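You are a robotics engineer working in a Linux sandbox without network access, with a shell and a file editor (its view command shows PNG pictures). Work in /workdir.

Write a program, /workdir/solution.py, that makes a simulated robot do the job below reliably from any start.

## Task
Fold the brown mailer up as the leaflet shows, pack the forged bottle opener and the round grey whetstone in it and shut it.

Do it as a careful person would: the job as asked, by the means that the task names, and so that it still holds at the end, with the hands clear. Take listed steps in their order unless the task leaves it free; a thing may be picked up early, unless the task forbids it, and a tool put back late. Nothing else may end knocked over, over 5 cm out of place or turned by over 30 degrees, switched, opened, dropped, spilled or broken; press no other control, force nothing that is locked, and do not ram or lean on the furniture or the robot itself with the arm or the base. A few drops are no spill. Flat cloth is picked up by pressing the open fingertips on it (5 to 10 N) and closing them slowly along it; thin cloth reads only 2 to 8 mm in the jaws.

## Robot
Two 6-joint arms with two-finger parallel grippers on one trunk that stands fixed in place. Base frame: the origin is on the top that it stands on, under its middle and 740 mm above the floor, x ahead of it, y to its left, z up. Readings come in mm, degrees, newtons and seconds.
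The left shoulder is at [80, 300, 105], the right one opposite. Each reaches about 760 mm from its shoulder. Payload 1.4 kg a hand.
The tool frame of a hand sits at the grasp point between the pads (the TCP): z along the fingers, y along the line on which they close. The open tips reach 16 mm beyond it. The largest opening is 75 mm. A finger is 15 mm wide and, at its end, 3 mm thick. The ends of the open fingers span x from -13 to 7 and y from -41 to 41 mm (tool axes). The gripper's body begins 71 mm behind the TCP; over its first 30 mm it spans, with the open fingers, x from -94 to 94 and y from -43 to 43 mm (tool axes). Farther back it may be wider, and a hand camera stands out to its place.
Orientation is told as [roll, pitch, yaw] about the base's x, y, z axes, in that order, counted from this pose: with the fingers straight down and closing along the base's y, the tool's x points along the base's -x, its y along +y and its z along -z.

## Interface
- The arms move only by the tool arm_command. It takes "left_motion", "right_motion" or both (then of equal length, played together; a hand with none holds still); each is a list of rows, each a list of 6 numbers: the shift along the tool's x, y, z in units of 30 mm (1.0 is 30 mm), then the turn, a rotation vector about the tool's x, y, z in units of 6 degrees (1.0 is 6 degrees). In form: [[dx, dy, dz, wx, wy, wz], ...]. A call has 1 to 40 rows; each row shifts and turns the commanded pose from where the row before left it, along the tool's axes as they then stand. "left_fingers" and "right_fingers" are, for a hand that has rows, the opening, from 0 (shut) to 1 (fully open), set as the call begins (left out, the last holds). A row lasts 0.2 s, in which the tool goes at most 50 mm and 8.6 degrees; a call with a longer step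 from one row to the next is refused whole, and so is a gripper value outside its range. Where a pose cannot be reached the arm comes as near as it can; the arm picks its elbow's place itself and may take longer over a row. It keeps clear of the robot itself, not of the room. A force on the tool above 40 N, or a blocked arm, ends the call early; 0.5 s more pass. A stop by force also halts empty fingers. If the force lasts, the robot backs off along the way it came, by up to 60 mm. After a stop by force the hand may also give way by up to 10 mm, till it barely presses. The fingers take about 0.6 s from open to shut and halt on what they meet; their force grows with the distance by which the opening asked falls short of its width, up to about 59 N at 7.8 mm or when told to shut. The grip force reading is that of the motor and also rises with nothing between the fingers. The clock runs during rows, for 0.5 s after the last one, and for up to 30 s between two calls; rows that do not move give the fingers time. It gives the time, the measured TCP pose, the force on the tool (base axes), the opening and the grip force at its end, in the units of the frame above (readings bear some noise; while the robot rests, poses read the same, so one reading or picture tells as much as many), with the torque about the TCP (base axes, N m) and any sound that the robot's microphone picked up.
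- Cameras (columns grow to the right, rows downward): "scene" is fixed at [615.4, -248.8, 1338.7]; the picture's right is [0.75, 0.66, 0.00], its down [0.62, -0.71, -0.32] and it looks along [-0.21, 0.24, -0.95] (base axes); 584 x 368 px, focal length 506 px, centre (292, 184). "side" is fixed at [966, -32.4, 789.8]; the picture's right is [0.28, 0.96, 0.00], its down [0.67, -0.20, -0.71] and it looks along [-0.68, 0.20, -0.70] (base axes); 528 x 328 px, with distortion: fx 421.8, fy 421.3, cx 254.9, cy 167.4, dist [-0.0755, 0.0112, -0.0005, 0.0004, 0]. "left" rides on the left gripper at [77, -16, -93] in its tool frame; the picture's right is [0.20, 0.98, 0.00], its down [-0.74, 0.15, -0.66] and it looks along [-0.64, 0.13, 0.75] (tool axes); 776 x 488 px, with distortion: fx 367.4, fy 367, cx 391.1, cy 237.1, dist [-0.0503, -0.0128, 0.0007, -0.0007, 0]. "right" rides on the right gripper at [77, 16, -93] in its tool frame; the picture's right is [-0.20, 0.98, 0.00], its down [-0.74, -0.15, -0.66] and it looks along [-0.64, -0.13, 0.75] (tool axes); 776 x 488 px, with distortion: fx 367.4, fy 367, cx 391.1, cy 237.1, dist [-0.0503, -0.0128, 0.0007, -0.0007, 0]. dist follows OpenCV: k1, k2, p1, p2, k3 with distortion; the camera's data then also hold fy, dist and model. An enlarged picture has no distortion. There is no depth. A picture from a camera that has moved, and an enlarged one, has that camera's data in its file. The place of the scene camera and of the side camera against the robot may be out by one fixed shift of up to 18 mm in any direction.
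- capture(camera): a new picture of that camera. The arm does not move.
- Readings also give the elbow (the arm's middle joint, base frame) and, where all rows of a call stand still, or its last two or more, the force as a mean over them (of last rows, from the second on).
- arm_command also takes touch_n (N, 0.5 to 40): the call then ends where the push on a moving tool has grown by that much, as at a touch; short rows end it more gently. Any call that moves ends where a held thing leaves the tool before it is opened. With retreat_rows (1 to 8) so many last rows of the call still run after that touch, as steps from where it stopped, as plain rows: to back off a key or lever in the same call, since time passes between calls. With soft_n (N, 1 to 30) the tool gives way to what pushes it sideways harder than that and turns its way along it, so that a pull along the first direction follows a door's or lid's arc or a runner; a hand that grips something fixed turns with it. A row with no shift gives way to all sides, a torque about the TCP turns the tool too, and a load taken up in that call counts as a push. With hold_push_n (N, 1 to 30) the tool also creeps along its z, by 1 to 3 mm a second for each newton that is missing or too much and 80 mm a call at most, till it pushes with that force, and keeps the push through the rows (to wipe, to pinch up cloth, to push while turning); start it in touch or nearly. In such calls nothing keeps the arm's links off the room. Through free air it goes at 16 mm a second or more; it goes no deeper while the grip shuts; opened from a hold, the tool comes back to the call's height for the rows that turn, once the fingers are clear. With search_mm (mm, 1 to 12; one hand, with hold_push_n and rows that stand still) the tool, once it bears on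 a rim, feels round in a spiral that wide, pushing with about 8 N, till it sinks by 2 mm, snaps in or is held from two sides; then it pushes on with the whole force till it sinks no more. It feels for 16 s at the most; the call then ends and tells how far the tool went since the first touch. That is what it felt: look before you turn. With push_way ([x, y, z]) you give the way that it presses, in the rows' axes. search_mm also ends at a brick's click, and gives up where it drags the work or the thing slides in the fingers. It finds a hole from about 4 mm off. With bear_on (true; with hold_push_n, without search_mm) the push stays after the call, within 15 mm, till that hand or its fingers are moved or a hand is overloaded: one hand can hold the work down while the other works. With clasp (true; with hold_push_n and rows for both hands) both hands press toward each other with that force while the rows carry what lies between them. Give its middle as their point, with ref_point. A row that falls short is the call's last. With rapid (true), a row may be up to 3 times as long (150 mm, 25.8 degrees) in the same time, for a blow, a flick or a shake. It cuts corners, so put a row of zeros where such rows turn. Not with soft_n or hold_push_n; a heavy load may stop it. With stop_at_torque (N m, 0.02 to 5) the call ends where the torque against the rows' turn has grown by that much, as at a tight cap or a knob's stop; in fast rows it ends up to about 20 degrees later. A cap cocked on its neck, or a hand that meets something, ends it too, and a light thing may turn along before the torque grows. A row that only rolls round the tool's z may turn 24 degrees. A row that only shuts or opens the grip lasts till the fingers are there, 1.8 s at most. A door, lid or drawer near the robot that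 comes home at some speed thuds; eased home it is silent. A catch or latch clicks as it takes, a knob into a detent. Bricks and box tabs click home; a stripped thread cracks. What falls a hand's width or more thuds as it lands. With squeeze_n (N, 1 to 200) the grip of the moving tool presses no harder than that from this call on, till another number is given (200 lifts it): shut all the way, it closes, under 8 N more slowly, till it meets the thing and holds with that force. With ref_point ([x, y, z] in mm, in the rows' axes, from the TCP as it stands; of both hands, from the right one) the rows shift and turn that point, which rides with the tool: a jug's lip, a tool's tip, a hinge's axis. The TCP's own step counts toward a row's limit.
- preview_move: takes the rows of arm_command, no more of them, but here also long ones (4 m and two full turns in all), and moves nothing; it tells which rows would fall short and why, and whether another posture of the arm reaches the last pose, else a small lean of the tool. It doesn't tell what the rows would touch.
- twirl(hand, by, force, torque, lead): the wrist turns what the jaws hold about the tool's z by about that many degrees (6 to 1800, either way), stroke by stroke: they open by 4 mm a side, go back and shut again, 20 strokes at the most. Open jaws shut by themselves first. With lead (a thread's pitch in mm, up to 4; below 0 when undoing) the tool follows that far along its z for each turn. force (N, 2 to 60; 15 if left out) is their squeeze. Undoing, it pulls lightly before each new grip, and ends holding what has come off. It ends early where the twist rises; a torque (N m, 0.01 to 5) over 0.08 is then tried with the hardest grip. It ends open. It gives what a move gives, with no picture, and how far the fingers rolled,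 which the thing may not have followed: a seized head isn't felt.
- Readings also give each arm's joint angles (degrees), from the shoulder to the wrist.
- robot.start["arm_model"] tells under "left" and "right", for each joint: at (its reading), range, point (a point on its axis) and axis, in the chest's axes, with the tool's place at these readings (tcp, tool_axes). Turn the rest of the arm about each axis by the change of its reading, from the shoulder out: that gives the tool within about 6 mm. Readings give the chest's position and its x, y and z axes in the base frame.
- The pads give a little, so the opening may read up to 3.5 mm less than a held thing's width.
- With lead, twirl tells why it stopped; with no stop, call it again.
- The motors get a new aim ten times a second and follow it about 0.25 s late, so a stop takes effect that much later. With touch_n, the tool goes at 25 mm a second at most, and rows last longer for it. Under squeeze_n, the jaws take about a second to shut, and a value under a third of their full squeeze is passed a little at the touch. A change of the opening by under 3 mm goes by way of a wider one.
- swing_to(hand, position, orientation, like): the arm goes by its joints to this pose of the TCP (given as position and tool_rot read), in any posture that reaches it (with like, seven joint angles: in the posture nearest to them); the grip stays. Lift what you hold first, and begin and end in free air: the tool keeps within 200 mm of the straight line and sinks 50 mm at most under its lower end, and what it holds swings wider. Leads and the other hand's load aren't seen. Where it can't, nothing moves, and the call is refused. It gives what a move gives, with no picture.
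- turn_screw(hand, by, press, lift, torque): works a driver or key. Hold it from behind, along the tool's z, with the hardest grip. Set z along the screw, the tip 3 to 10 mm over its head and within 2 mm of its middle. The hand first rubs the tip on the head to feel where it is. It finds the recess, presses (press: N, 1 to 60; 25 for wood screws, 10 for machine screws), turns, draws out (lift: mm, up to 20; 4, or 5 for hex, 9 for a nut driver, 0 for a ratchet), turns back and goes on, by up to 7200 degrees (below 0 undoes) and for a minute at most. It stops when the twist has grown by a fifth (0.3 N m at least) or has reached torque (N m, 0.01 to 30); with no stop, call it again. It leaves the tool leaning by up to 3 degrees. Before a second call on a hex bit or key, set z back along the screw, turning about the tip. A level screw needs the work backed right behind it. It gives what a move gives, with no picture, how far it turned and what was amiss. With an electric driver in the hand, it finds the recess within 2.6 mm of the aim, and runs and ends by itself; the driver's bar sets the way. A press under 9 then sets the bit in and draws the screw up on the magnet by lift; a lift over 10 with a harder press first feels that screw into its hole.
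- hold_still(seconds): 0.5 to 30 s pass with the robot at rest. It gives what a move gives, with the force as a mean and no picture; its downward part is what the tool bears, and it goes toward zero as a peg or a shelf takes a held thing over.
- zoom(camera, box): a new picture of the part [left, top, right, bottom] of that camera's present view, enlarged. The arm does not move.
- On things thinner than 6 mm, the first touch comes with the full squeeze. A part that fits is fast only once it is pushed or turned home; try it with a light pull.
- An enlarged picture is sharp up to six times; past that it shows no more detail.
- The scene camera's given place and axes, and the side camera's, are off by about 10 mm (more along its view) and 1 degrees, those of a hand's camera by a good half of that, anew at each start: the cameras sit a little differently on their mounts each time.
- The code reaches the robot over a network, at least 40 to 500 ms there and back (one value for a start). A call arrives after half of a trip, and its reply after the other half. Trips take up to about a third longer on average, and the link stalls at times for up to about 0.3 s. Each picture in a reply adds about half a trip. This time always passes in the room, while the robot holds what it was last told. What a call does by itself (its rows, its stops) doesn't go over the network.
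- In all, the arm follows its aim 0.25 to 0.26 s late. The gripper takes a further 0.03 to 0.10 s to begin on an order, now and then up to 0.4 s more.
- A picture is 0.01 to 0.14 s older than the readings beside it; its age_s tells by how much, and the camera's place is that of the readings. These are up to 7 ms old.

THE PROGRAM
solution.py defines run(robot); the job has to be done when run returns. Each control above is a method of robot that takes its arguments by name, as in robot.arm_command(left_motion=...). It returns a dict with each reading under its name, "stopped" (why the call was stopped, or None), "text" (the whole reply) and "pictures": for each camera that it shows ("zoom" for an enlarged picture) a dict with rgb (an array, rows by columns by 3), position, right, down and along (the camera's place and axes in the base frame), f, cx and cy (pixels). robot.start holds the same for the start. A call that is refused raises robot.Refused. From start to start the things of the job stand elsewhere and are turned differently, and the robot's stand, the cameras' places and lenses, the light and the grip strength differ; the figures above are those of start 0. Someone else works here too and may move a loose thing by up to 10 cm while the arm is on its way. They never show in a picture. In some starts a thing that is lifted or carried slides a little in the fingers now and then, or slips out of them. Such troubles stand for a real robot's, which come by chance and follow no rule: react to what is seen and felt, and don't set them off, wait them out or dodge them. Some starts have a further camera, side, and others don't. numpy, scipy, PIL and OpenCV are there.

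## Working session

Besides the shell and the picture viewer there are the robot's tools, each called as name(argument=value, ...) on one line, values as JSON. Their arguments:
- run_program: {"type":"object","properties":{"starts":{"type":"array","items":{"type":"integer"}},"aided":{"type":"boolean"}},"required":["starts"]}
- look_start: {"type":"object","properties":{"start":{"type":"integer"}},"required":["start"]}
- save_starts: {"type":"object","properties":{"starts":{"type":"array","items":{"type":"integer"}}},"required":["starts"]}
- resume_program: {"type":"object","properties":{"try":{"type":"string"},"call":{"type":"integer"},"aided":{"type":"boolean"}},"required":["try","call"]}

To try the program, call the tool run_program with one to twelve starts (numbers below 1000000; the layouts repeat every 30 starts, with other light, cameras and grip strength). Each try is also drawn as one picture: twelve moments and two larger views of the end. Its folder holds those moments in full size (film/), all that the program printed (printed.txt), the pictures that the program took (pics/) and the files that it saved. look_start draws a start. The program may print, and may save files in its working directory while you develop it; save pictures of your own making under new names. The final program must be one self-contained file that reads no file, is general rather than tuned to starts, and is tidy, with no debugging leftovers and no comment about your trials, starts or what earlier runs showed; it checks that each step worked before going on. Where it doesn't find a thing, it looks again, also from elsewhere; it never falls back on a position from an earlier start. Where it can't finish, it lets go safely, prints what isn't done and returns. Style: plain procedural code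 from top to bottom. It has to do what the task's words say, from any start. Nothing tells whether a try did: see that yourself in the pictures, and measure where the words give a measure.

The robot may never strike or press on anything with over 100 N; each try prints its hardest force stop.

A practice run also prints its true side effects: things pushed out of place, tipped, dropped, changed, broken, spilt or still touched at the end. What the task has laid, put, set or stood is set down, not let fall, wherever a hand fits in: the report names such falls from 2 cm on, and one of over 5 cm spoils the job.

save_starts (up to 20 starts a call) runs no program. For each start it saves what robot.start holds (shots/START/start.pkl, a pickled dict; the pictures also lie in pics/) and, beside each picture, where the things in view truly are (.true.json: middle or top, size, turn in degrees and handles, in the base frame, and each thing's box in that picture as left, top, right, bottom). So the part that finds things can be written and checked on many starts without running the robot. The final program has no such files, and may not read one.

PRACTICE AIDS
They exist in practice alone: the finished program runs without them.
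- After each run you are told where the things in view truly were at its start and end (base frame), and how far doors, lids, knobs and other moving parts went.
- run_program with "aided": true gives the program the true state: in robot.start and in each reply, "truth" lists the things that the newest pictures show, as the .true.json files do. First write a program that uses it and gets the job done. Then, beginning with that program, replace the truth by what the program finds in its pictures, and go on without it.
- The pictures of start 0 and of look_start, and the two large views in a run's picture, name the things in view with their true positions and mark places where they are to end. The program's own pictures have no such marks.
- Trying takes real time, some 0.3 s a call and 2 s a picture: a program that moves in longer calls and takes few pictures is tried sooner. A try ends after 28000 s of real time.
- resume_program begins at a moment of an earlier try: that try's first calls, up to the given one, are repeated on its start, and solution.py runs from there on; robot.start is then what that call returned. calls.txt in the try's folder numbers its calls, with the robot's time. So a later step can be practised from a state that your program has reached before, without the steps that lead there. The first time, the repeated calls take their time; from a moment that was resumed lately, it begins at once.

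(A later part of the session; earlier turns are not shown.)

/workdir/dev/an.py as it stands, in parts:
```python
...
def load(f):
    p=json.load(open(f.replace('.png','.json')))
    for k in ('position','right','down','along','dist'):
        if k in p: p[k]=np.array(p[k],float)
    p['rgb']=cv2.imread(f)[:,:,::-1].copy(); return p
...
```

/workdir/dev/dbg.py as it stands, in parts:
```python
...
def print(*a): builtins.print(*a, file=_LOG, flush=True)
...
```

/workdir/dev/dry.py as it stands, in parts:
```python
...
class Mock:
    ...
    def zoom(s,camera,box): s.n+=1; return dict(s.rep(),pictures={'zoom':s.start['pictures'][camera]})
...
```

```bash
cd /workdir; cat dev/sim.py; cat dev/dbg.py dev/build.py dev/last.sh dev/dry.py dev/an.py; cat dev/e10.py; cat dev/e9.py dev/e8.py
```

```text
"""My own rough replica (measured sizes, guessed card law) for checking motions: sim.py [x y yaw] [fold=deg ...]"""
import sys,os,time,pickle,numpy as np,cv2,mujoco
from scipy.spatial.transform import Rotation as Ro
from scipy.spatial import ConvexHull
os.chdir('/workdir/tmp'); G={}
exec(compile(open(os.environ.get('SOL','/workdir/solution.py')).read(),'solution','exec'),G)
PANELS,NAMES,SIDE,FINGER,forward,inverse=[G[k] for k in('PANELS','NAMES','SIDE','FINGER','forward','inverse')]
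R0=np.diag([-1.,1,-1]); MU=float(os.environ.get('MU',1.2)); KC=float(os.environ.get('KC',.7))
def f(v): return ' '.join('%.6g'%x for x in np.ravel(v))
def bx(x0,x1,y0,y1,z0,z1): return np.array([(x,y,z) for x in(x0,x1) for y in(y0,y1) for z in(z0,z1)],float)
def cyl(a,b,r,n=10):
    a,b=np.array(a,float),np.array(b,float); d=(b-a)/np.linalg.norm(b-a); u=np.cross(d,[.3,.5,.8]); u/=np.linalg.norm(u); v=np.cross(d,u)
    return np.array([p+r*(np.cos(t)*u+np.sin(t)*v) for p in(a,b) for t in np.arange(n)*2*np.pi/n])
GEO={}; assets=[]
def geom(name,P,col,extra=''):
    GEO[name]=(P,col); assets.append(f'<mesh name="{name}" vertex="{f(P/1000)}"/>'); return f'<geom name="{name}" type="mesh" mesh="{name}" {extra}/>'
def inert(m,p=(0,0,0),i=1e-3): return f'<inertial mass="{m}" pos="{f(p)}" diaginertia="{i} {i} {i}"/>'
def arm(h):
    s=SIDE[h]; c=(90,90,100) if s>0 else (110,90,70); E=f'contype="{2 if s>0 else 4}" conaffinity="{13 if s>0 else 11}" priority="1" friction="{MU} .005 .0001"'
    fl=np.radians([.33,.75,.5,.33,.5,.5])*[80,80,80,10,10,10]; dm=[5,5,5,1,1,1]
    J=lambda i,ax:f'<joint name="{h}{i}" axis="{f(ax)}" damping="{dm[i]}" frictionloss="{fl[i]}" armature="{.03 if i<3 else .005}" solreffriction=".004 1" solimpfriction=".99 .999 .001"/>'
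    fo=252.24*np.array([-np.sin(np.radians(13.76)),0,np.cos(np.radians(13.76))]); fing=''
    for sd in(-1,1):
        S=G['finger_points'](0,sd); gs=''.join(geom(f'{h} finger{sd} {i}',np.r_[S[i],S[i+1]],c,E) for i in range(len(S)-1))+geom(f'{h} finger{sd} root',bx(-85,10,0,sd*26,-71,-57),c,E)
        fing+=f'<body name="{h}f{sd}" gravcomp="1">{inert(.07,i=1e-4)}<joint name="{h}f{sd}" type="slide" axis="0 {sd} 0" range="0 .0375" damping="30" armature=".3" solreflimit=".004 1"/>{gs}</body>'
    hand=geom(h+' rail',bx(-94,10,-43,43,-92,-71),c,E)+geom(h+' motor',cyl((-44,0,-90),(-44,0,-195),30),c,E)+geom(h+' camera',bx(70,104,-16*s-17,-16*s+17,-122,-86),c,E)+geom(h+' stalk',cyl((-20,0,-122),(80,-16*s,-112),9,6),c,E)
    return f'''<body gravcomp="1" pos="{f([.06,.3*s,.105])}">{inert(.5)}{J(0,(0,0,-s))}{geom(h+' base',cyl((0,0,-100),(0,0,35),50),c,'contype="0" conaffinity="9"')}
<body gravcomp="1" pos=".02 0 0">{inert(1.4,(0,0,.13),.01)}{J(1,(0,1,0))}{geom(h+' upper',cyl((0,0,0),(0,0,290),40),(200,200,200),E)}
<body gravcomp="1" pos="0 0 .264">{inert(1,fo/2000,.006)}{J(2,(0,1,0))}{geom(h+' fore',cyl((-50,0,0),fo*1.1,33),(200,200,200),E)}
<body gravcomp="1" pos="{f(fo/1000)}">{inert(.45,(0,0,.05))}{J(3,(0,1,0))}{geom(h+' wrist',cyl((0,0,-20),(0,0,74),36),c,E)}{geom(h+' wrist motor',cyl((-100,0,74),(30,0,74),30),c,E)}
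<body gravcomp="1" pos="0 0 .074">{inert(.35)}{J(4,(-s,0,0))}
<body gravcomp="1">{inert(.1)}{J(5,(0,0,-s))}<body name="{h}" gravcomp="1" pos=".0441 0 .1659">{inert(.6,(-.03,0,-.1))}{hand}{fing}</body></body></body></body></body></body></body>'''
def panel(n,origin):
    par,(px,py),(dx,dy),out=PANELS[n]; o=np.array([px,py,1.5]) if par else np.array([0,0,1.5]); out=np.array(out,float)
    P=np.array([(x,y,z) for x,y in out for z in(0,3)])-o; a=ConvexHull(out).volume
    j=f'<joint name="{n}" axis="{dy} {-dx} 0" stiffness="{KC*hl(n)/1000}" damping="{.06*KC*hl(n)/1000}" armature="2e-5" frictionloss="{.13*KC*hl(n)/1000}" range="-12 140" solreffriction=".004 1" solimpfriction=".99 .999 .001" solreflimit=".004 1"/>' if par else '<freejoint name="box"/>'
    col=(215,165,110) if n[:3] in('bas','lid','out') else (225,140,90) if 'ear' in n or 'wing' in n else (195,170,120)
    return f'<body name="{n}" pos="{f((o-origin)/1000)}">{j}{geom(n,P,col,f"""mass="{a*5e-7}" contype="1" conaffinity="15" """)}'+''.join(panel(k,o) for k in NAMES if PANELS[k][0]==n)+'</body>'
def hl(n): return {'fro':190,'bac':190,'lid':175,'tuc':165,'out':105,'top':99,'inn':98,'win':92}[n[:3]] if 'ear' not in n else 53
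THINGS=[('opener',bx(-66,66,-9,9,-8.5,8.5),(50,50,50)),('stone',cyl((0,0,-8.5),(0,0,8.5),27.5,14),(170,170,170))]
body=arm('left')+arm('right')+panel('base',np.zeros(3))+''.join(f'<body name="{n}" pos="{-.3} {.2*i-.1} .009"><freejoint name="{n}"/>{geom(n,P,c,"""mass=".1" contype="1" conaffinity="15" """)}</body>' for i,(n,P,c) in enumerate(THINGS))
post=geom('post',cyl((10,0,4),(10,0,25),55),(60,60,90),'contype="8" conaffinity="7"')+geom('pole',cyl((10,0,25),(10,0,700),16),(60,60,90),'contype="8" conaffinity="7"')
act=''.join(f'<position name="{h}{i}" joint="{h}{i}" kp="{80 if i<3 else 10}"/>' for h in SIDE for i in range(6))+''.join(f'<position name="{h}f" joint="{h}f1" kp="30000" forcerange="-100 100"/>' for h in SIDE)
ex=''.join(f'<exclude body1="{a}" body2="{b}"/>' for t in'+-' for a,b in(('outer'+t,'inner'+t),('base','inner'+t)))
m=mujoco.MjModel.from_xml_string(f'''<mujoco><option timestep=".002" integrator="implicitfast" cone="elliptic" impratio="10"/><default><geom friction=".5 .005 .0001" solref=".004 1" solimp=".95 .99 .001"/></default>
<asset>{''.join(assets)}</asset><worldbody><geom name="table" type="plane" size="2 2 .1" contype="8" conaffinity="7"/>{post}{body}</worldbody><contact>{ex}</contact>
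<equality>{''.join(f'<joint joint1="{h}f1" joint2="{h}f-1" solref=".004 1" solimp=".99 .999 .001"/>' for h in SIDE)}</equality><actuator>{act}</actuator></mujoco>''')
d=mujoco.MjData(m); QA={h:[m.joint(f'{h}{i}').qposadr[0] for i in range(6)] for h in SIDE}; HI=[m.joint(n).qposadr[0] for n in NAMES[1:]]
FACES={}
for n,(P,c) in GEO.items():
    H=ConvexHull(P); F={}
    for s_,e in zip(H.simplices,H.equations): F.setdefault(tuple(np.round(e,3)),set()).update(s_)
    FACES[n]=[(np.array(e[:3]),list(i)) for e,i in F.items()]
def render(eye,at,size=(560,400),span=420,label=''):
    eye,at=np.array(eye,float),np.array(at,float); a=at-eye; D=np.linalg.norm(a); a/=D; r=np.cross(a,[0,0,1]); r/=np.linalg.norm(r); M=np.stack([r,np.cross(a,r),a]); W,H=size; fo=W*D/span
    im=np.full((H,W,3),235,np.uint8); Z=np.zeros((H,W))
    for n,(P,c) in GEO.items():
        b=m.geom(n).bodyid[0]; R=d.xmat[b].reshape(3,3); Q=(P@R.T+d.xpos[b]*1000-eye)@M.T
        if Q[:,2].min()<50: continue
        U=Q[:,:2]/Q[:,2:]*fo+[W/2,H/2]
        for nn,i in FACES[n]:
            N=M@R@nn; k=N@Q[i[0]]
            if k>=0: continue
            x0,y0=np.maximum(U[i].min(0).astype(int)-1,0); x1,y1=np.minimum(U[i].max(0).astype(int)+2,[W,H])
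            if x1<=x0 or y1<=y0: continue
            mk=np.zeros((y1-y0,x1-x0),np.uint8); hull=cv2.convexHull(np.round((U[i]-[x0,y0])*16).astype(np.int32)); cv2.fillConvexPoly(mk,hull,1,8,4); cv2.polylines(mk,[hull],True,2,1,8,4)
            iz=np.minimum((N[0]*(np.arange(x0,x1)-W/2)[None]/fo+N[1]*(np.arange(y0,y1)-H/2)[:,None]/fo+N[2])/k,1/Q[i,2].min())
            ok=(mk>0)&(iz>Z[y0:y1,x0:x1]); Z[y0:y1,x0:x1][ok]=iz[ok]; sh=.65+.35*abs((R@nn)@[.3,.4,.87])
            im[y0:y1,x0:x1][ok]=(np.array(c[::-1])*sh*np.where(mk[ok]==2,.6,1)[:,None]).astype(np.uint8)
    cv2.putText(im,label,(4,16),0,.5,(0,0,200),1); return im
class Sim:
    class Refused(Exception): pass
    def __init__(s,box,folds={}):
        s.cmd={}; s.open={h:.0375 for h in SIDE}; s.sq={h:59 for h in SIDE}; f0=np.array([folds.get(n,0.) for n in NAMES[1:]]); s.rest=np.maximum(f0-7,0); s.shots=[]; s.latched={}; s.hits={}
        for h in SIDE:
            q=np.array([0,24.8,75,80,90,0.]); d.qpos[QA[h]]=np.radians(q-[0,0,0,0,90,0]); s.cmd[h]=forward(h,q)
            for sd in(1,-1): d.joint(f'{h}f{sd}').qpos=.0375
        s.q={h:d.qpos[QA[h]].copy() for h in SIDE}; d.qpos[HI]=np.radians(f0)
        d.joint('box').qpos=[box[0]/1000,box[1]/1000,.0015,np.cos(np.radians(box[2]/2)),0,0,np.sin(np.radians(box[2]/2))]; mujoco.mj_forward(m,d); s.start=s.reply()
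    def folds(s): return dict(zip(NAMES[1:],np.degrees(d.qpos[HI])))
    def box(s): R=d.body('base').xmat.reshape(3,3); return np.r_[d.body('base').xpos[:2]*1000,np.degrees(np.arctan2(R[1,0],R[0,0]))],np.degrees(np.arccos(min(R[2,2],1)))
    def reply(s):
        r={'time':d.time,'stopped':None,'text':'','pictures':{}}
        for h in SIDE:
            r[h+'_position']=d.body(h).xpos*1000; r[h+'_tool_rot']=Ro.from_matrix(d.body(h).xmat.reshape(3,3)@R0).as_euler('xyz',degrees=True)
            r[h+'_joint angles']=np.insert(np.degrees(d.qpos[QA[h]])+[0,0,0,0,90,0],2,0); r[h+'_width']=round(max(d.joint(h+'f1').qpos[0]*2000,0),1); r[h+'_grip_force']=0
        b,t=s.box(); F=s.folds()
        r['truth']=[{'name':'brown mailer','centre':[*b[:2],round(d.body('base').xpos[2]*1000)],'yaw':b[2],'tilt':round(t)}]+[{'name':k,'now':F[v]} for k,v in G['TN'].items()]
        return r
    def tick(s,goal):
        for h in SIDE:
            s.q[h]+=(goal[h]-s.q[h])*.12; i=m.actuator(h+'0').id; d.ctrl[i:i+6]=s.q[h]; a=m.actuator(h+'f'); c=d.ctrl[a.id] if d.time else .0375
            d.ctrl[a.id]=c+np.clip((s.open[h] or -.004)-c,-.0012,.0012); a.forcerange=[-2*s.sq[h],100]
        th=np.degrees(d.qpos[HI]); want=.62*(th-18); s.rest=np.maximum(s.rest,want-5); s.rest+=np.maximum(want-s.rest,0)*.02/1.5
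        for t in'+-':
            ii=[NAMES.index(k+t)-1 for k in('outer','top','inner')]; P=d.body('inner'+t); e=d.body('base').xmat.reshape(3,3).T@(P.xpos+P.xmat.reshape(3,3)@[float(t+'.0564'),0,0]-d.body('base').xpos)*1000
            if t not in s.latched and abs(e[0])>89 and abs(e[0])<96 and e[2]<4.5 and th[ii[2]]>40:
                s.latched[t]=ii; G['print']('   SIM click',t)
                for i in ii: m.joint(NAMES[i+1]).stiffness=5
        for ii in s.latched.values(): s.rest[ii]=90
        m.qpos_spring[HI]=np.radians(s.rest); mujoco.mj_step(m,d,10)
        for i,c in enumerate(d.contact):
            a,b=m.geom(c.geom1).name,m.geom(c.geom2).name; ra,rb=a.startswith(('left','right')),b.startswith(('left','right'))
            if ra or rb:
                if not ra: a,b=b,a
                F=np.zeros(6); mujoco.mj_contactForce(m,d,i,F)
                if F[0]>.05: k=(a,b); s.hits[k]=max(s.hits.get(k,0),F[0])
    def run(s,T):
        goal={h:np.radians(inverse(h,*s.cmd[h])[0]-[0,0,0,0,90,0]) for h in SIDE}; old=getattr(s,'goal',goal); n=int(round(T/.02))
        for i in range(n): s.tick({h:old[h]+(goal[h]-old[h])*min((i+1)/10,1) for h in SIDE})
        s.goal=goal
    def arm_command(s,**k):
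        s.hits={}; s.run(.2)
        for h in SIDE:
            if h+'_fingers' in k: s.open[h]=k[h+'_fingers']*.0375
            if 'squeeze_n' in k and h+'_motion' in k: s.sq[h]=min(k['squeeze_n'],59)
        for i in range(len(k.get('left_motion') or k['right_motion'])):
            for h in SIDE:
                if h+'_motion' in k: r=np.array(k[h+'_motion'][i]); p,R=s.cmd[h]; s.cmd[h]=(p+R@r[:3]*30,R@Ro.from_rotvec(np.radians(r[3:]*6)).as_matrix())
            s.run(.2)
        s.run(.7 if 'squeeze_n' not in k else 2)
        bad={f'{a}/{b}':round(v,1) for(a,b),v in s.hits.items() if 'finger' not in a or b.startswith(('left','right','po')) or (b=='table' and a[-1]!='0') or os.environ.get('ALL')}
        if bad: G['print']('   SIM HIT',bad)
        return s.reply()
    def hold_still(s,seconds): s.run(seconds); return s.reply()
    def capture(s,camera): s.run(.2); return {'text':''}
    def shot(s,label,eye=(250,-600,450),at=(0,0,50),span=480):
        b,_=s.box(); B=G['spin']((0,0,1),b[2]); c=np.r_[b[:2],0]; s.shots.append(render(c+B@eye,c+B@at,span=span,label=str(label)))
def look(h,loose=None,**k):
    G['call']('capture',camera=h); st=G['state']; st['belief'][:3]=S.box()[0]+rng.normal(0,NOISE,3)*[1,1,.3]; F=S.folds()
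    st['folds']={**st['folds'],**{n:F[n]+rng.normal(0,NOISE*2) for n in loose or {}}}; return {'good':200,'share':.8}
if __name__=='__main__':
    a=[x for x in sys.argv[1:] if '=' not in x]; NOISE=float(os.environ.get('NOISE',0)); rng=np.random.default_rng(int(os.environ.get('SEED',0)))
    F={}
    for x in sys.argv[1:]:
        if '=' in x: k,v=x.split('='); F.update({n:float(v) for n in NAMES if n==k or n[:-1]==k.replace('_',' ') or n==k.replace('_',' ')})
    S=Sim([float(x) for x in a],F); G.update(look=look,find_mount=lambda h:True,shot=S.shot,BLOB=None,SIM=S,dump=lambda:0); t=time.time(); G['run'](S)
    print(open('log.txt').read(),'sim %.0f s, real %.0f s'%(d.time,time.time()-t))
    if S.shots:
        c=3 if len(S.shots)<=9 else 4; I=S.shots+[S.shots[0]*0]*(-len(S.shots)%c); cv2.imwrite('s.png',np.vstack([np.hstack(I[i:i+c]) for i in range(0,len(I),c)]))


# ---- development only ----
import builtins, pickle, copy, base64, zlib, time as _time
np.set_printoptions(precision=1, suppress=True, linewidth=220)
_LOG = open('log.txt', 'w'); _D = {'n': 0, 'log': [], 'truth': {}, 'looks': 0}
def print(*a): builtins.print(*a, file=_LOG, flush=True)
def _note(r):
    for t in r.get('truth') or []: _D['truth'][t['name'].replace('brown mailer ', '')] = dict(t, n=_D['n'])
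_call = call
def call(name, **a):
    r = _call(name, **a); _D['n'] += 1; _note(r)
    rem = [l for l in r['text'].split('\n') if l and not l.startswith(('time', 'left', 'right', 'chest'))] if name == 'arm_command' else []
    if rem: print('   REMARK', _D['n'], rem)
    _D['log'].append([_D['n'], name, {k: v for k, v in r.items() if k != 'pictures'}, snap()])
    if len(_D['log']) % 10 == 0: dump()
    return r
def snap(): return copy.deepcopy({k: v for k, v in state.items() if k != 'robot'} | {'reply': {k: v for k, v in state['reply'].items() if k not in ('pictures', 'truth', 'arm_model')}})
def dump(): pickle.dump(_D['log'], open('log.pkl', 'wb'))
TN = {'front wall': 'front', 'back wall': 'back', 'lid': 'lid', 'tuck flap': 'tuck'}
for _s, _t in (('right', '+'), ('left', '-')):
    for _a, _b in (('outer wall', 'outer'), ('wall top', 'top'), ('inner wall', 'inner'), ('front ear', 'front ear'), ('back ear', 'back ear'), ('lid wing', 'wing')):
        TN[_s + ' ' + _a] = _b + _t
def true_folds(): return {TN[k]: t['now'] for k, t in _D['truth'].items() if k in TN}
def true_box(): b = _D['truth']['brown mailer']; return np.array([*b['centre'][:2], b['yaw']])
def say(tag='', *hands):
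    out = [tag, '#%d' % _D['n'], 't%.0f' % state['reply']['time']]
    for h in hands:
        p, r = hand_pose(h); out += [h[0].upper(), p, 'z', np.round(r[:, 2], 2).tolist(), 'w', width(h), 'dq', joints_now(h) - state['goal'][h]]
    if 'brown mailer' in _D['truth']:
        b = _D['truth']['brown mailer']
        out += ['| box', true_box().astype(int), b['centre'][2], b['tilt'], ' '.join('%s%s=%.0f' % ('' if t['n'] == _D['n'] else '~', TN[k], t['now']) for k, t in _D['truth'].items() if k in TN and abs(t['now']) > 0.9)]
    print(*out)
def mark(name): _D['log'][-1][3] = snap(); print('MARK', name, _D['n']); dump()
def restore(robot, blob):
    _D['n'], s, _D['truth'] = pickle.loads(zlib.decompress(base64.b64decode(blob))); state.update(s); state['robot'] = robot
_look = look
def look(hand, *a, **k):
    fit = _look(hand, *a, **k)
    _D['log'][-1][3] = snap()
    if fit is None: print('   look', hand, _D['n'], 'FAILED'); return None
    im = fit['camera']['rgb'][:, :, ::-1].copy()
    for u, g in zip(*fit['marks']): cv2.circle(im, (int(round(u[0] * 16)), int(round(u[1] * 16))), 18, (0, 255, 0) if g else (0, 0, 255), -1, cv2.LINE_AA, 4)
    cv2.putText(im, '%d %s' % (_D['n'], hand), (5, 24), 0, 0.8, (0, 255, 255), 2); cv2.imwrite('fit_%03d.jpg' % _D['n'], im)
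    loose = (a[0] if a else k.get('loose')) or {}
    print('   look', hand, _D['n'], 'good', fit['good'], '%.2f' % fit['share'], 'chg', fit['change'][:6], 'box', state['belief'][:3], 'dq', offsets(hand), ' '.join('%s=%.0f(%.0f)' % (n, fit['folds'][n], s) for n, s in zip(loose, fit['sd'][6:])))
    return fit
def shot(*a, **k): pass
def force(h):
    q = joints_now(h); dq = state['goal'][h] + state['extra'][h] - q
    return box_frame()[1].T @ np.linalg.lstsq(np.degrees(jacobian(h, q, TIP)[:3]).T[:5] / STIFFNESS[:5, None], np.radians(dq)[:5], rcond=None)[0]
"""build.py EXPERIMENT [MARKFILE]: assembles a development solution.py"""
import sys,base64,zlib,os
parts=['model','fit','arm','see']+[p for p in('find','job') if os.path.exists(f'/workdir/dev/{p}.py')]+['dbg',sys.argv[1]]
s=''.join(open(f'/workdir/dev/{p}.py').read() for p in parts)
if len(sys.argv)>2:
    import pickle
    import glob
    d=glob.glob(f'/workdir/runs/{int(sys.argv[2]):03d}_*')[0]; L=[l for l in pickle.load(open(d+'/log.pkl','rb')) if l[0]<=int(sys.argv[3])]
    T={}
    for l in L:
        for t in l[2].get('truth') or []: T[t['name'].replace('brown mailer ','')]=dict(t,n=l[0])
    raw=pickle.dumps((L[-1][0],L[-1][3],T)); print(os.path.basename(d),'call',L[-1][0],L[-1][1])
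    s+='\nBLOB=%r\n'%base64.b64encode(zlib.compress(raw)).decode()
else: s+='\nBLOB=None\n'
s+='''
def run(robot):
    try:
        if BLOB: restore(robot,BLOB)
        else: begin(robot); _note(robot.start)
        trial()
    except Exception:
        import traceback; print(traceback.format_exc())
    dump()
'''
open('/workdir/solution.py','w').write(s)
#!/bin/bash
d=$(ls -d /workdir/runs/* | tail -1); echo $d; cat $d/log.txt; date +%T
import sys,pickle,json,glob,os,numpy as np
from scipy.spatial.transform import Rotation as Ro
R0=np.diag([-1.,1,-1]); SIDE=('left','right')
os.chdir('/workdir/tmp'); g={}
exec(open('/workdir/solution.py').read(),g)
class Mock:
    class Refused(Exception): pass
    def __init__(s,i):
        s.start=pickle.load(open(f'/workdir/shots/{i}/start.pkl','rb')); T={}
        for f in glob.glob(f'/workdir/shots/{i}/pics/*.true.json'):
            for t in json.load(open(f))['things']: T[t['name']]=t
        s.start['truth']=list(T.values()); s.t=0; s.w={h:75. for h in SIDE}; s.n=0
    def rep(s):
        r=dict(s.start); r['time']=round(s.t,1); r['text']=''; r['stopped']=None
        if g['BLOB']: r['truth']=[]
        for h in SIDE:
            q=g['state']['goal'][h]; p,R=g['forward'](h,q)
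            r[h+'_position']=p; r[h+'_tool_rot']=Ro.from_matrix(R@R0).as_euler('xyz',degrees=True).tolist(); r[h+'_joint angles']=np.insert(q,2,0); r[h+'_width']=s.w[h]
        return r
    def arm_command(s,**k):
        for h in SIDE:
            if h+'_fingers' in k: s.w[h]=k[h+'_fingers']*75
        s.t+=0.9+0.2*len(k.get('left_motion') or k.get('right_motion'))
        return s.rep()
    def hold_still(s,seconds): s.t+=seconds; return s.rep()
    def capture(s,camera): s.n+=1; return dict(s.rep(),pictures=s.start['pictures'])
    def zoom(s,camera,box): s.n+=1; return dict(s.rep(),pictures={'zoom':s.start['pictures'][camera]})
m=Mock(int(sys.argv[1])); g['look']=lambda h,*a,**k:m.capture(h); g['find_mount']=lambda h:True
g['run'](m); t=open('log.txt').read(); print(t[t.index('Traceback'):] if 'Traceback' in t else 'dry ok',m.t,'s',m.n,'pictures')
import sys,json,re,pickle,glob,os,time
exec(''.join(open(f'/workdir/dev/{p}.py').read() for p in('model','fit','arm','see')))
np.set_printoptions(precision=2,suppress=True,linewidth=220)
def load(f):
    p=json.load(open(f.replace('.png','.json')))
    for k in ('position','right','down','along','dist'):
        if k in p: p[k]=np.array(p[k],float)
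    p['rgb']=cv2.imread(f)[:,:,::-1].copy(); return p
def tile(ims,cols,w,out='/workdir/tmp/s.png'):
    ims=[cv2.resize(i,(w,int(w*0.63)),interpolation=cv2.INTER_AREA) for i in ims]
    while len(ims)%cols: ims.append(ims[0]*0)
    cv2.imwrite(out,np.vstack([np.hstack(ims[i:i+cols]) for i in range(0,len(ims),cols)]))
def trial():
    state['belief'][:3]=true_box(); state['spread'][:3,:3]=np.diag([.5,.5,.5])**2
    h='left'; V=pointing((0,0,-1),(1,0,0))
    travel(h,[pose((0,20,45),V)],75); print(find_mount(h)); look(h,reaches=(40,24,12,6,4,3))
    def fr(t):
        p,R=hand_pose(h); print(t,'t%.0f'%state['reply']['time'],p,'yaw %.1f'%np.degrees(np.arctan2(R[1,0],R[0,0])),'F',force(h),true_box(),true_folds().get('back'))
    P=(0,0,-12)
    move(h,[pose((0,10,12),V),pose((0,10,1),V),pose((0,10,1),V,push=P)],step=8); fr('press')
    for y in (30,50,70,90): move(h,[pose((0,y,1),V,push=P)],step=6); fr(y)
    for a in (-15,-30,-45,-60): move(h,[pose((0,90,1),spin(UP,a)@V,push=P)],turn=4); fr(a)
    p,R=hand_pose(h); move(h,[pose(p,R,push=P),pose(p,R),pose(p+[0,0,40],R)],step=10); fr('up')
    state['belief'][:3]=true_box(); travel(h,[pose((128,0,40),V)]); doubt(1,1); look(h)
    move(h,[pose((128,0,12),V),pose((128,0,1),V),pose((128,0,1),V,push=P)],step=8); fr('press')
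    for a in (-15,-30,-45): move(h,[pose(spin(UP,a)@[128,0,1],spin(UP,a)@V,push=P)],turn=3); fr(a)
    p,R=hand_pose(h); move(h,[pose(p,R,push=P),pose(p,R),pose(p+[0,0,40],R)],step=10); fr('up')
def trial():
    h='left'; g='right'; V=pointing((0,0,-1),(-1,0,0)); X=np.array([1,0,0])
    def fr(t):
        p=hand_pose(h)[0]; q=joints_now(h); dq=state['goal'][h]+state['extra'][h]-q; F=box_frame()[1].T@np.linalg.lstsq(np.degrees(jacobian(h,q,TIP)[:3]).T[:5]/STIFFNESS[:5,None],np.radians(dq)[:5],rcond=None)[0]
        print(t,'t%.0f'%state['reply']['time'],p,'F',F,'w',width(h),true_box(),'front %.1f'%true_folds()['front'])
    def arc(d,r,f=0):
        c,s=np.cos(np.radians(d)),np.sin(np.radians(d)); return pose((40,-52.5-r*c-4*s,1.5+r*s-2*c),V,push=(0,f*s,f*c))
    for deg,hold in ((140,5),(160,5),(178,5)):
        state['belief'][:3]=true_box()
        move(h,[pose((40,-100,42),V)]+[arc(d,46,2+d/60) for d in list(np.arange(75,deg,10))+[deg]],step=10); fr((deg,hold))
        call('hold_still',seconds=hold)
        move(h,[arc(d,48) for d in np.arange(deg-10,70,-15)]+[pose((40,-100,45),V)],step=15); fr('   free')
    for deg in (75,60,45):
        state['belief'][:3]=true_box()
        move(h,[pose((40,-90,75),V),pose((40,-15,75),V),pose((40,-25,45),V)]+[pose((40,-52.5-48*np.cos(np.radians(d))+4,1.5+48*np.sin(np.radians(d))),V,push=(0,-1,0)) for d in np.arange(105,deg-1,-15)],step=12); fr(('back',deg))
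        call('hold_still',seconds=4)
        move(h,[pose((40,-35,50),V),pose((40,-35,75),V)]); fr('   free')
def trial():
    h='left'; V=pointing((0,0,-1),(-1,0,0)); X=np.array([1,0,0])
    def fr(t):
        p=hand_pose(h)[0]; q=joints_now(h); dq=state['goal'][h]+state['extra'][h]-q; F=box_frame()[1].T@np.linalg.lstsq(np.degrees(jacobian(h,q,TIP)[:3]).T[:5]/STIFFNESS[:5,None],np.radians(dq)[:5],rcond=None)[0]
        print(t,'t%.0f'%state['reply']['time'],p,'F',F,true_box(),'front %.1f'%true_folds()['front'])
    state['belief'][:3]=true_box()
    p,R=hand_pose(h); BLOB and move(h,[pose(p,R),pose(p+[0,0,50],R)]); travel(h,[pose((70,-125,70),V)],75); shot(0)
    g='right'; H=pointing((0.55,0,-1),(-1,0,0))
    state['belief'][:3]=true_box()
    travel(g,[pose((-130,80,120),H),pose((-95,75,40),H)],75); print(find_mount(g)); state['folds']=true_folds(); doubt(2,1); look(g,reaches=(40,24,12,6,4,3))
    move(g,[pose((-80,75,15),H),pose((-80,75,2),H),pose((-80,75,2),H,push=(0,0,-18))],step=8); say('hold',g); shot(1)
    state['belief'][:3]=true_box(); look(h); move(h,[pose((60,-120,10),V)],0); fr('ready'); mark('ready')
    def arc(d,r,f=0):
        c,s=np.cos(np.radians(d)),np.sin(np.radians(d)); return pose((60,-52.5-r*c-4*s,1.5+r*s-2*c),V,push=(0,f*s,f*c))
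    for deg,hold in ((90,6),(115,6),(140,0),(140,6),(165,6),(165,25)):
        state['belief'][:3]=true_box()
        move(h,[pose((60,-102,10),V),pose((60,-85,20),V,push=(0,2,1))]+[arc(d,32 if d<100 else 42,2.5) for d in list(np.arange(75,deg,10))+[deg]],step=10); fr((deg,hold))
        if true_folds()['front']<60: return
        if hold: call('hold_still',seconds=hold); shot(deg); fr('   held')
        move(h,[arc(d,42) for d in np.arange(deg-10,70,-15)]+[pose((60,-115,25),V)],step=15); fr('   free')
    call('hold_still',seconds=30); fr('   free'); state['belief'][:3]=true_box(); state['folds']=true_folds(); look(h,{'front':3}); look(g,{'front':3})
```

View /workdir/start0/pics/000_scene.png

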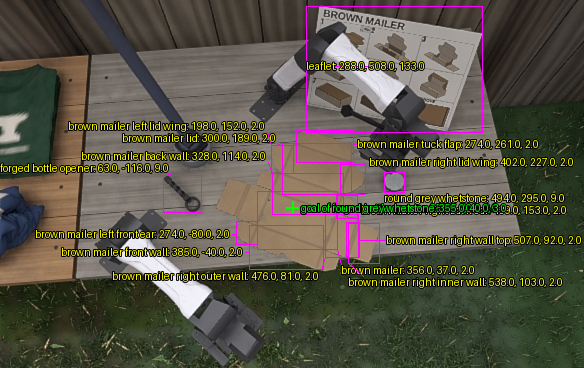

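```bash
cd /workdir; ls tmp pics runs runs/021_start3; cat shots/2/pics/000_scene.true.json 2>/dev/null | head -100; ls shots/2 shots/2/pics
```

```text
pics:

runs:
003_start23
004_start2
005_start10
006_start2
007_start2
008_start17
009_start17
010_start17
011_start17
012_start3
013_start3
014_start3
015_start3
016_start3
017_start3
018_start3
019_start3
020_start3
021_start3

runs/021_start3:
calls.txt
film
film.png
log.pkl
log.txt
pics
printed.txt
solution.py

tmp:
a1.py
b.png
blank_raw.png
f1.py
f2.py
f3.py
g.py
k.py
lay.pkl
lay.py
log.pkl
log.txt
m0.png
m1.png
m2.png
m3.png
mark_hover.pkl
mark_rolled.pkl
mont.py
o.py
piv.py
s.png
t0.png
t1.png
top.py
tr.py
v1.py
z.png
{"time_s": 0.0, "things": [{"name": "brown mailer", "centre": [375.0, 115.0, 2.0], "size": [196.0, 105.0, 3.0], "yaw": 79.0, "tilt": 0, "foot_top_z": [0.0, 3.0], "box": [229, 135, 328, 224]}, {"name": "forged bottle opener", "centre": [114.0, -110.0, 9.0], "size": [133.0, 42.0, 17.0], "yaw": 117.0, "tilt": 0, "foot_top_z": [0.0, 17.0], "box": [109, 143, 141, 201]}, {"name": "brown mailer inside", "top": [371.0, 116.0, 3.0], "size": [152.0, 78.0], "yaw": 79.0}, {"name": "round grey whetstone", "centre": [602.0, 342.0, 9.0], "size": [55.0, 55.0, 17.0], "yaw": -89.0, "tilt": 0, "foot_top_z": [0.0, 17.0], "box": [410, 163, 436, 188]}, {"name": "brown mailer right inner wall", "centre": [412.0, 305.0, 2.0], "handles": [[416.0, 326.0, 2.0]], "moves": "turns", "axis": [0.98, -0.19, 0.0], "pivot": [406.0, 277.0, 2.0], "now": 0.0, "shut_open": [90.0, 0.0], "box": [326, 109, 356, 155]}, {"name": "brown mailer right wall top", "centre": [406.0, 273.0, 2.0], "moves": "turns", "axis": [0.98, -0.19, 0.0], "pivot": [405.0, 270.0, 2.0], "now": 0.0, "shut_open": [90.0, 0.0], "box": [323, 120, 351, 156]}, {"name": "brown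 mailer right outer wall", "centre": [399.0, 241.0, 2.0], "moves": "turns", "axis": [0.98, -0.19, 0.0], "pivot": [394.0, 212.0, 2.0], "now": -0.0, "shut_open": [90.0, 0.0], "box": [301, 120, 350, 173]}, {"name": "brown mailer right back ear", "centre": [318.0, 247.0, 2.0], "handles": [[325.0, 263.0, 2.0]], "moves": "turns", "axis": [0.98, -0.19, 0.0], "pivot": [312.0, 224.0, 2.0], "now": 0.0, "shut_open": [90.0, 0.0], "box": [286, 110, 315, 135]}, {"name": "brown mailer right front ear", "centre": [477.0, 216.0, 2.0], "handles": [[476.0, 234.0, 2.0]], "moves": "turns", "axis": [0.98, -0.19, 0.0], "pivot": [474.0, 193.0, 2.0], "now": -0.0, "shut_open": [90.0, 0.0], "box": [328, 163, 355, 194]}, {"name": "brown mailer right lid wing", "centre": [236.0, 253.0, 2.0], "handles": [[229.0, 275.0, 2.0]], "moves": "turns", "axis": [0.98, -0.19, 0.0], "pivot": [234.0, 231.0, 2.0], "now": 0.0, "shut_open": [90.0, 0.0], "box": [259, 79, 289, 116]}, {"name": "brown mailer back wall", "centre": [294.0, 131.0, 2.0], "moves": "turns", "axis": [0.19, 0.98, 0.0], "pivot": [323.0, 125.0, 2.0], "now": -0.0, "shut_open": [90.0, 0.0], "box": [215, 115, 300, 184]}, {"name": "brown mailer front wall", "centre": [455.0, 100.0, 2.0], "moves": "turns", "axis": [-0.19, -0.98, 0.0], "pivot": [427.0, 105.0, 2.0], "now": -0.0, "shut_open": [90.0, 0.0], "box": [257, 174, 343, 245]}, {"name": "brown mailer left inner wall", "centre": [338.0, -74.0, 2.0], "handles": [[334.0, -95.0, 2.0]], "moves": "turns", "axis": [-0.98, 0.19, 0.0], "pivot": [344.0, -46.0, 2.0], "now": 0.0, "shut_open": [90.0, 0.0], "box": [185, 203, 230, 254]}, {"name": "brown mailer lid", "centre": [215.0, 146.0, 2.0], "moves": "turns", "axis": [0.19, 0.98, 0.0], "pivot": [266.0, 137.0, 2.0], "now": -0.0, "shut_open": [90.0, 0.0], "box":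 [193, 83, 282, 161]}, {"name": "leaflet", "centre": [359.0, 562.0, 133.0], "size": [420.0, 193.0, 265.0], "yaw": 32.0, "tilt": 0, "foot_top_z": [0.0, 265.0], "box": [310, 0, 543, 94]}, {"name": "brown mailer left wall top", "centre": [344.0, -42.0, 2.0], "moves": "turns", "axis": [-0.98, 0.19, 0.0], "pivot": [345.0, -39.0, 2.0], "now": 0.0, "shut_open": [90.0, 0.0], "box": [206, 202, 233, 240]}]}shots/2:
pics
start.pkl

shots/2/pics:
000_left.json
000_left.png
000_left.true.json
000_right.json
000_right.png
000_right.true.json
000_scene.json
000_scene.png
000_scene.true.json
000_side.json
000_side.png
000_side.true.json
```

```bash
cd /workdir; cat tmp/lay.py; ls runs/00*/pics | head -80; python3 -c "
import pickle
L=pickle.load(open('tmp/lay.pkl','rb'))
print(type(L))
for k in sorted(L):
    T=L[k]
    def g(n):
        t=T.get(n)
        return '-' if t is None else '(%4d,%4d,%4d)'%(t['centre'][0],t['centre'][1],t['yaw'])
    print(k,g('brown mailer'),g('forged bottle opener'),g('round grey whetstone'),g('leaflet'),[n for n in T if not n.startswith(('brown','forged','round','leaf'))])
"
```

```text
exec(open('/workdir/dev/an.py').read())
ims=[]; K=0.235; LAY={}
for s in sorted(int(d) for d in os.listdir('shots')):
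    if s==30: continue
    T={}
    for f in glob.glob(f'shots/{s}/pics/*.true.json'):
        for t in json.load(open(f))['things']: T[t['name']]=t
    p=pickle.load(open(f'shots/{s}/start.pkl','rb')); pic=p['pictures']['scene']
    W,H=350,280; px=lambda P:np.stack([W/2-np.array(P)[...,1]*K,200-np.array(P)[...,0]*K],-1)
    u,v=np.meshgrid(np.arange(W),np.arange(H)); P=np.stack([(200-v)/K,(W/2-u)/K,0*u],-1); im=sample(pic['rgb'],project(pic,P)[0])[:,:,::-1].copy()
    b=T['brown mailer']; B=spin(UP,b['yaw'])[:2,:2]
    for n in NAMES: cv2.polylines(im,[px(np.array(PANELS[n][3])@B.T+b['centre'][:2]).astype(np.int32)],True,(0,255,255),1)
    for n,c in(('forged bottle opener',(0,0,255)),('round grey whetstone',(255,0,0)),('leaflet',(255,0,255))):
        if n in T: t=T[n]; Q=np.array([(1,1),(1,-1),(-1,-1),(-1,1)])*t['size'][:2]/2@spin(UP,t['yaw'])[:2,:2].T+t['centre'][:2]; cv2.polylines(im,[px(Q).astype(np.int32)],True,c,1)
    for q,r in(((10,0),55),((60,300),55),((60,-300),55)): cv2.circle(im,tuple(px(q).astype(int).tolist()),int(r*K),(255,255,255),1)
    cv2.putText(im,f"{s} {b['centre'][0]:.0f},{b['centre'][1]:.0f},{b['yaw']:.0f}",(3,14),0,.5,(0,255,0),2); ims.append(im); LAY[s]=T
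pickle.dump(LAY,open('tmp/lay.pkl','wb'))
while len(ims)%5: ims.append(ims[0]*0)
cv2.imwrite('tmp/s.png',np.vstack([np.hstack(ims[i:i+5]) for i in range(0,len(ims),5)]))
runs/003_start23/pics:
000_left.json
000_left.png
000_right.json
000_right.png
000_scene.json
000_scene.png
000_side.json
000_side.png
001_zoom.json
001_zoom.png
002_zoom.json
002_zoom.png
003_zoom.json
003_zoom.png
004_zoom.json
004_zoom.png
005_zoom.json
005_zoom.png
006_zoom.json
006_zoom.png
007_side.json
007_side.png

runs/004_start2/pics:
000_left.json
000_left.png
000_right.json
000_right.png
000_scene.json
000_scene.png
000_side.json
000_side.png
006_left.json
006_left.png
007_right.json
007_right.png
008_zoom.json
008_zoom.png
009_zoom.json
009_zoom.png
010_zoom.json
010_zoom.png
014_left.json
014_left.png
015_right.json
015_right.png
016_zoom.json
016_zoom.png
017_zoom.json
017_zoom.png
022_left.json
022_left.png

runs/005_start10/pics:
000_left.json
000_left.png
000_right.json
000_right.png
000_scene.json
000_scene.png
000_side.json
000_side.png
001_zoom.json
001_zoom.png
002_zoom.json
002_zoom.png
003_zoom.json
003_zoom.png
004_zoom.json
004_zoom.png
005_zoom.json
005_zoom.png
006_zoom.json
006_zoom.png
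008_zoom.json
008_zoom.png
009_zoom.json
009_zoom.png
012_zoom.json
<class 'dict'>
0 ( 356,  37,  20) (  63,-116,  -3) ( 494, 295,  43) ( 288, 508,  28) []
2 ( 375, 115,  79) ( 114,-110, 117) ( 602, 342, -89) ( 359, 562,  32) []
3 ( 362, 213,  75) ( 224, -74,-151) ( 612, 291,-126) - []
4 ( 171, -89,  83) ( 152,-447,   9) (  24, 115, 121) - []
6 ( 234, 378, -75) ( 413, 656,  22) (  62,  95, -84) ( 348,  -7,-146) []
7 ( 328,   0,  33) ( 111,-176, -59) ( 532, 331, -74) ( 281, 509,  28) []
8 ( 461, 159,  38) ( 163,-116,-122) ( 681, 385,  21) ( 281, 515,  28) []
9 ( 398, 142,  10) ( 176, -64,  61) ( 644, 386,-168) ( 269, 511,  42) []
10 ( 395, 111,  63) ( 168,  24, -69) ( 652, 352,  17) ( 389, 589,  30) []
12 ( 401,  96,  72) ( 184, -88,  12) ( 621, 354, -30) ( 362, 529,  26) []
13 ( 399, 119,  68) ( 159,-190,-161) ( 631, 230,  73) ( 307, 572,  29) []
14 ( 406,  73,  26) (  61, -53,  45) ( 652, 276,  -3) ( 396, 588,  59) []
15 ( 394, 160,  73) ( 173, -46, 122) ( 584, 440,-143) ( 268, 588,  43) []
16 ( 193, 226,  93) ( 180,-188,-104) (  81, 469, 105) - []
17 ( 186,   3,  74) ( 228,-311,-116) ( 188, 446, -30) - []
18 ( 133,-148,   7) ( 215,-399,  -2) ( 150, 164,-168) - []
19 ( 313, 119, -96) ( 209,-138,   3) ( 703, 391, -40) - []
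20 ( 213,  68, 165) (  20,-147,  89) ( 482, 346, -72) ( 238, 552,  47) []
21 ( 210,-157, 102) (  47,-572, -84) ( 169, 132, -23) - []
22 ( 405, 160,  46) ( 181,-115,-111) ( 496, 382, 129) - []
23 ( 358, 116,  22) ( 153, -24, 120) ( 680, 334, 178) ( 369, 616,  48) []
24 ( 369, 148, 116) ( 166,-114, 142) ( 588, 267, -44) - []
25 ( 344,-461,  63) (  -6,-162,-120) ( 471,-649,  -4) - []
26 ( 181,  28,  66) ( 218,-428,-115) ( 204, 360, 132) - []
27 ( 214, 145,  97) ( 207,-113, 154) (  52, 494,  24) - []
28 ( 217, -16, 111) ( 267,-305,  65) ( 241, 286,-154) - []
31 ( 319, 193,  92) ( 277,-117,-133) ( 605, 325,  26) ( 260, 577,  39) []
35 ( 401,  87,  63) ( 151,-169,  68) ( 581, 455,  81) ( 358, 576,  35) []
41 ( 404, 100,  67) ( 126, -35,-125) ( 508, 405, 149) ( 312, 566,  44) []
```

```bash
cd /workdir; python3 tmp/lay.py; cp tmp/s.png tmp/lay.png; python3 -c "
import cv2,glob,numpy as np
fs=sorted(glob.glob('runs/003_start23/pics/*zoom.png'))
print([(f,cv2.imread(f).shape) for f in fs])
"
```

```text
[('runs/003_start23/pics/001_zoom.png', (368, 584, 3)), ('runs/003_start23/pics/002_zoom.png', (368, 584, 3)), ('runs/003_start23/pics/003_zoom.png', (368, 584, 3)), ('runs/003_start23/pics/004_zoom.png', (368, 584, 3)), ('runs/003_start23/pics/005_zoom.png', (368, 584, 3)), ('runs/003_start23/pics/006_zoom.png', (368, 584, 3))]
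```

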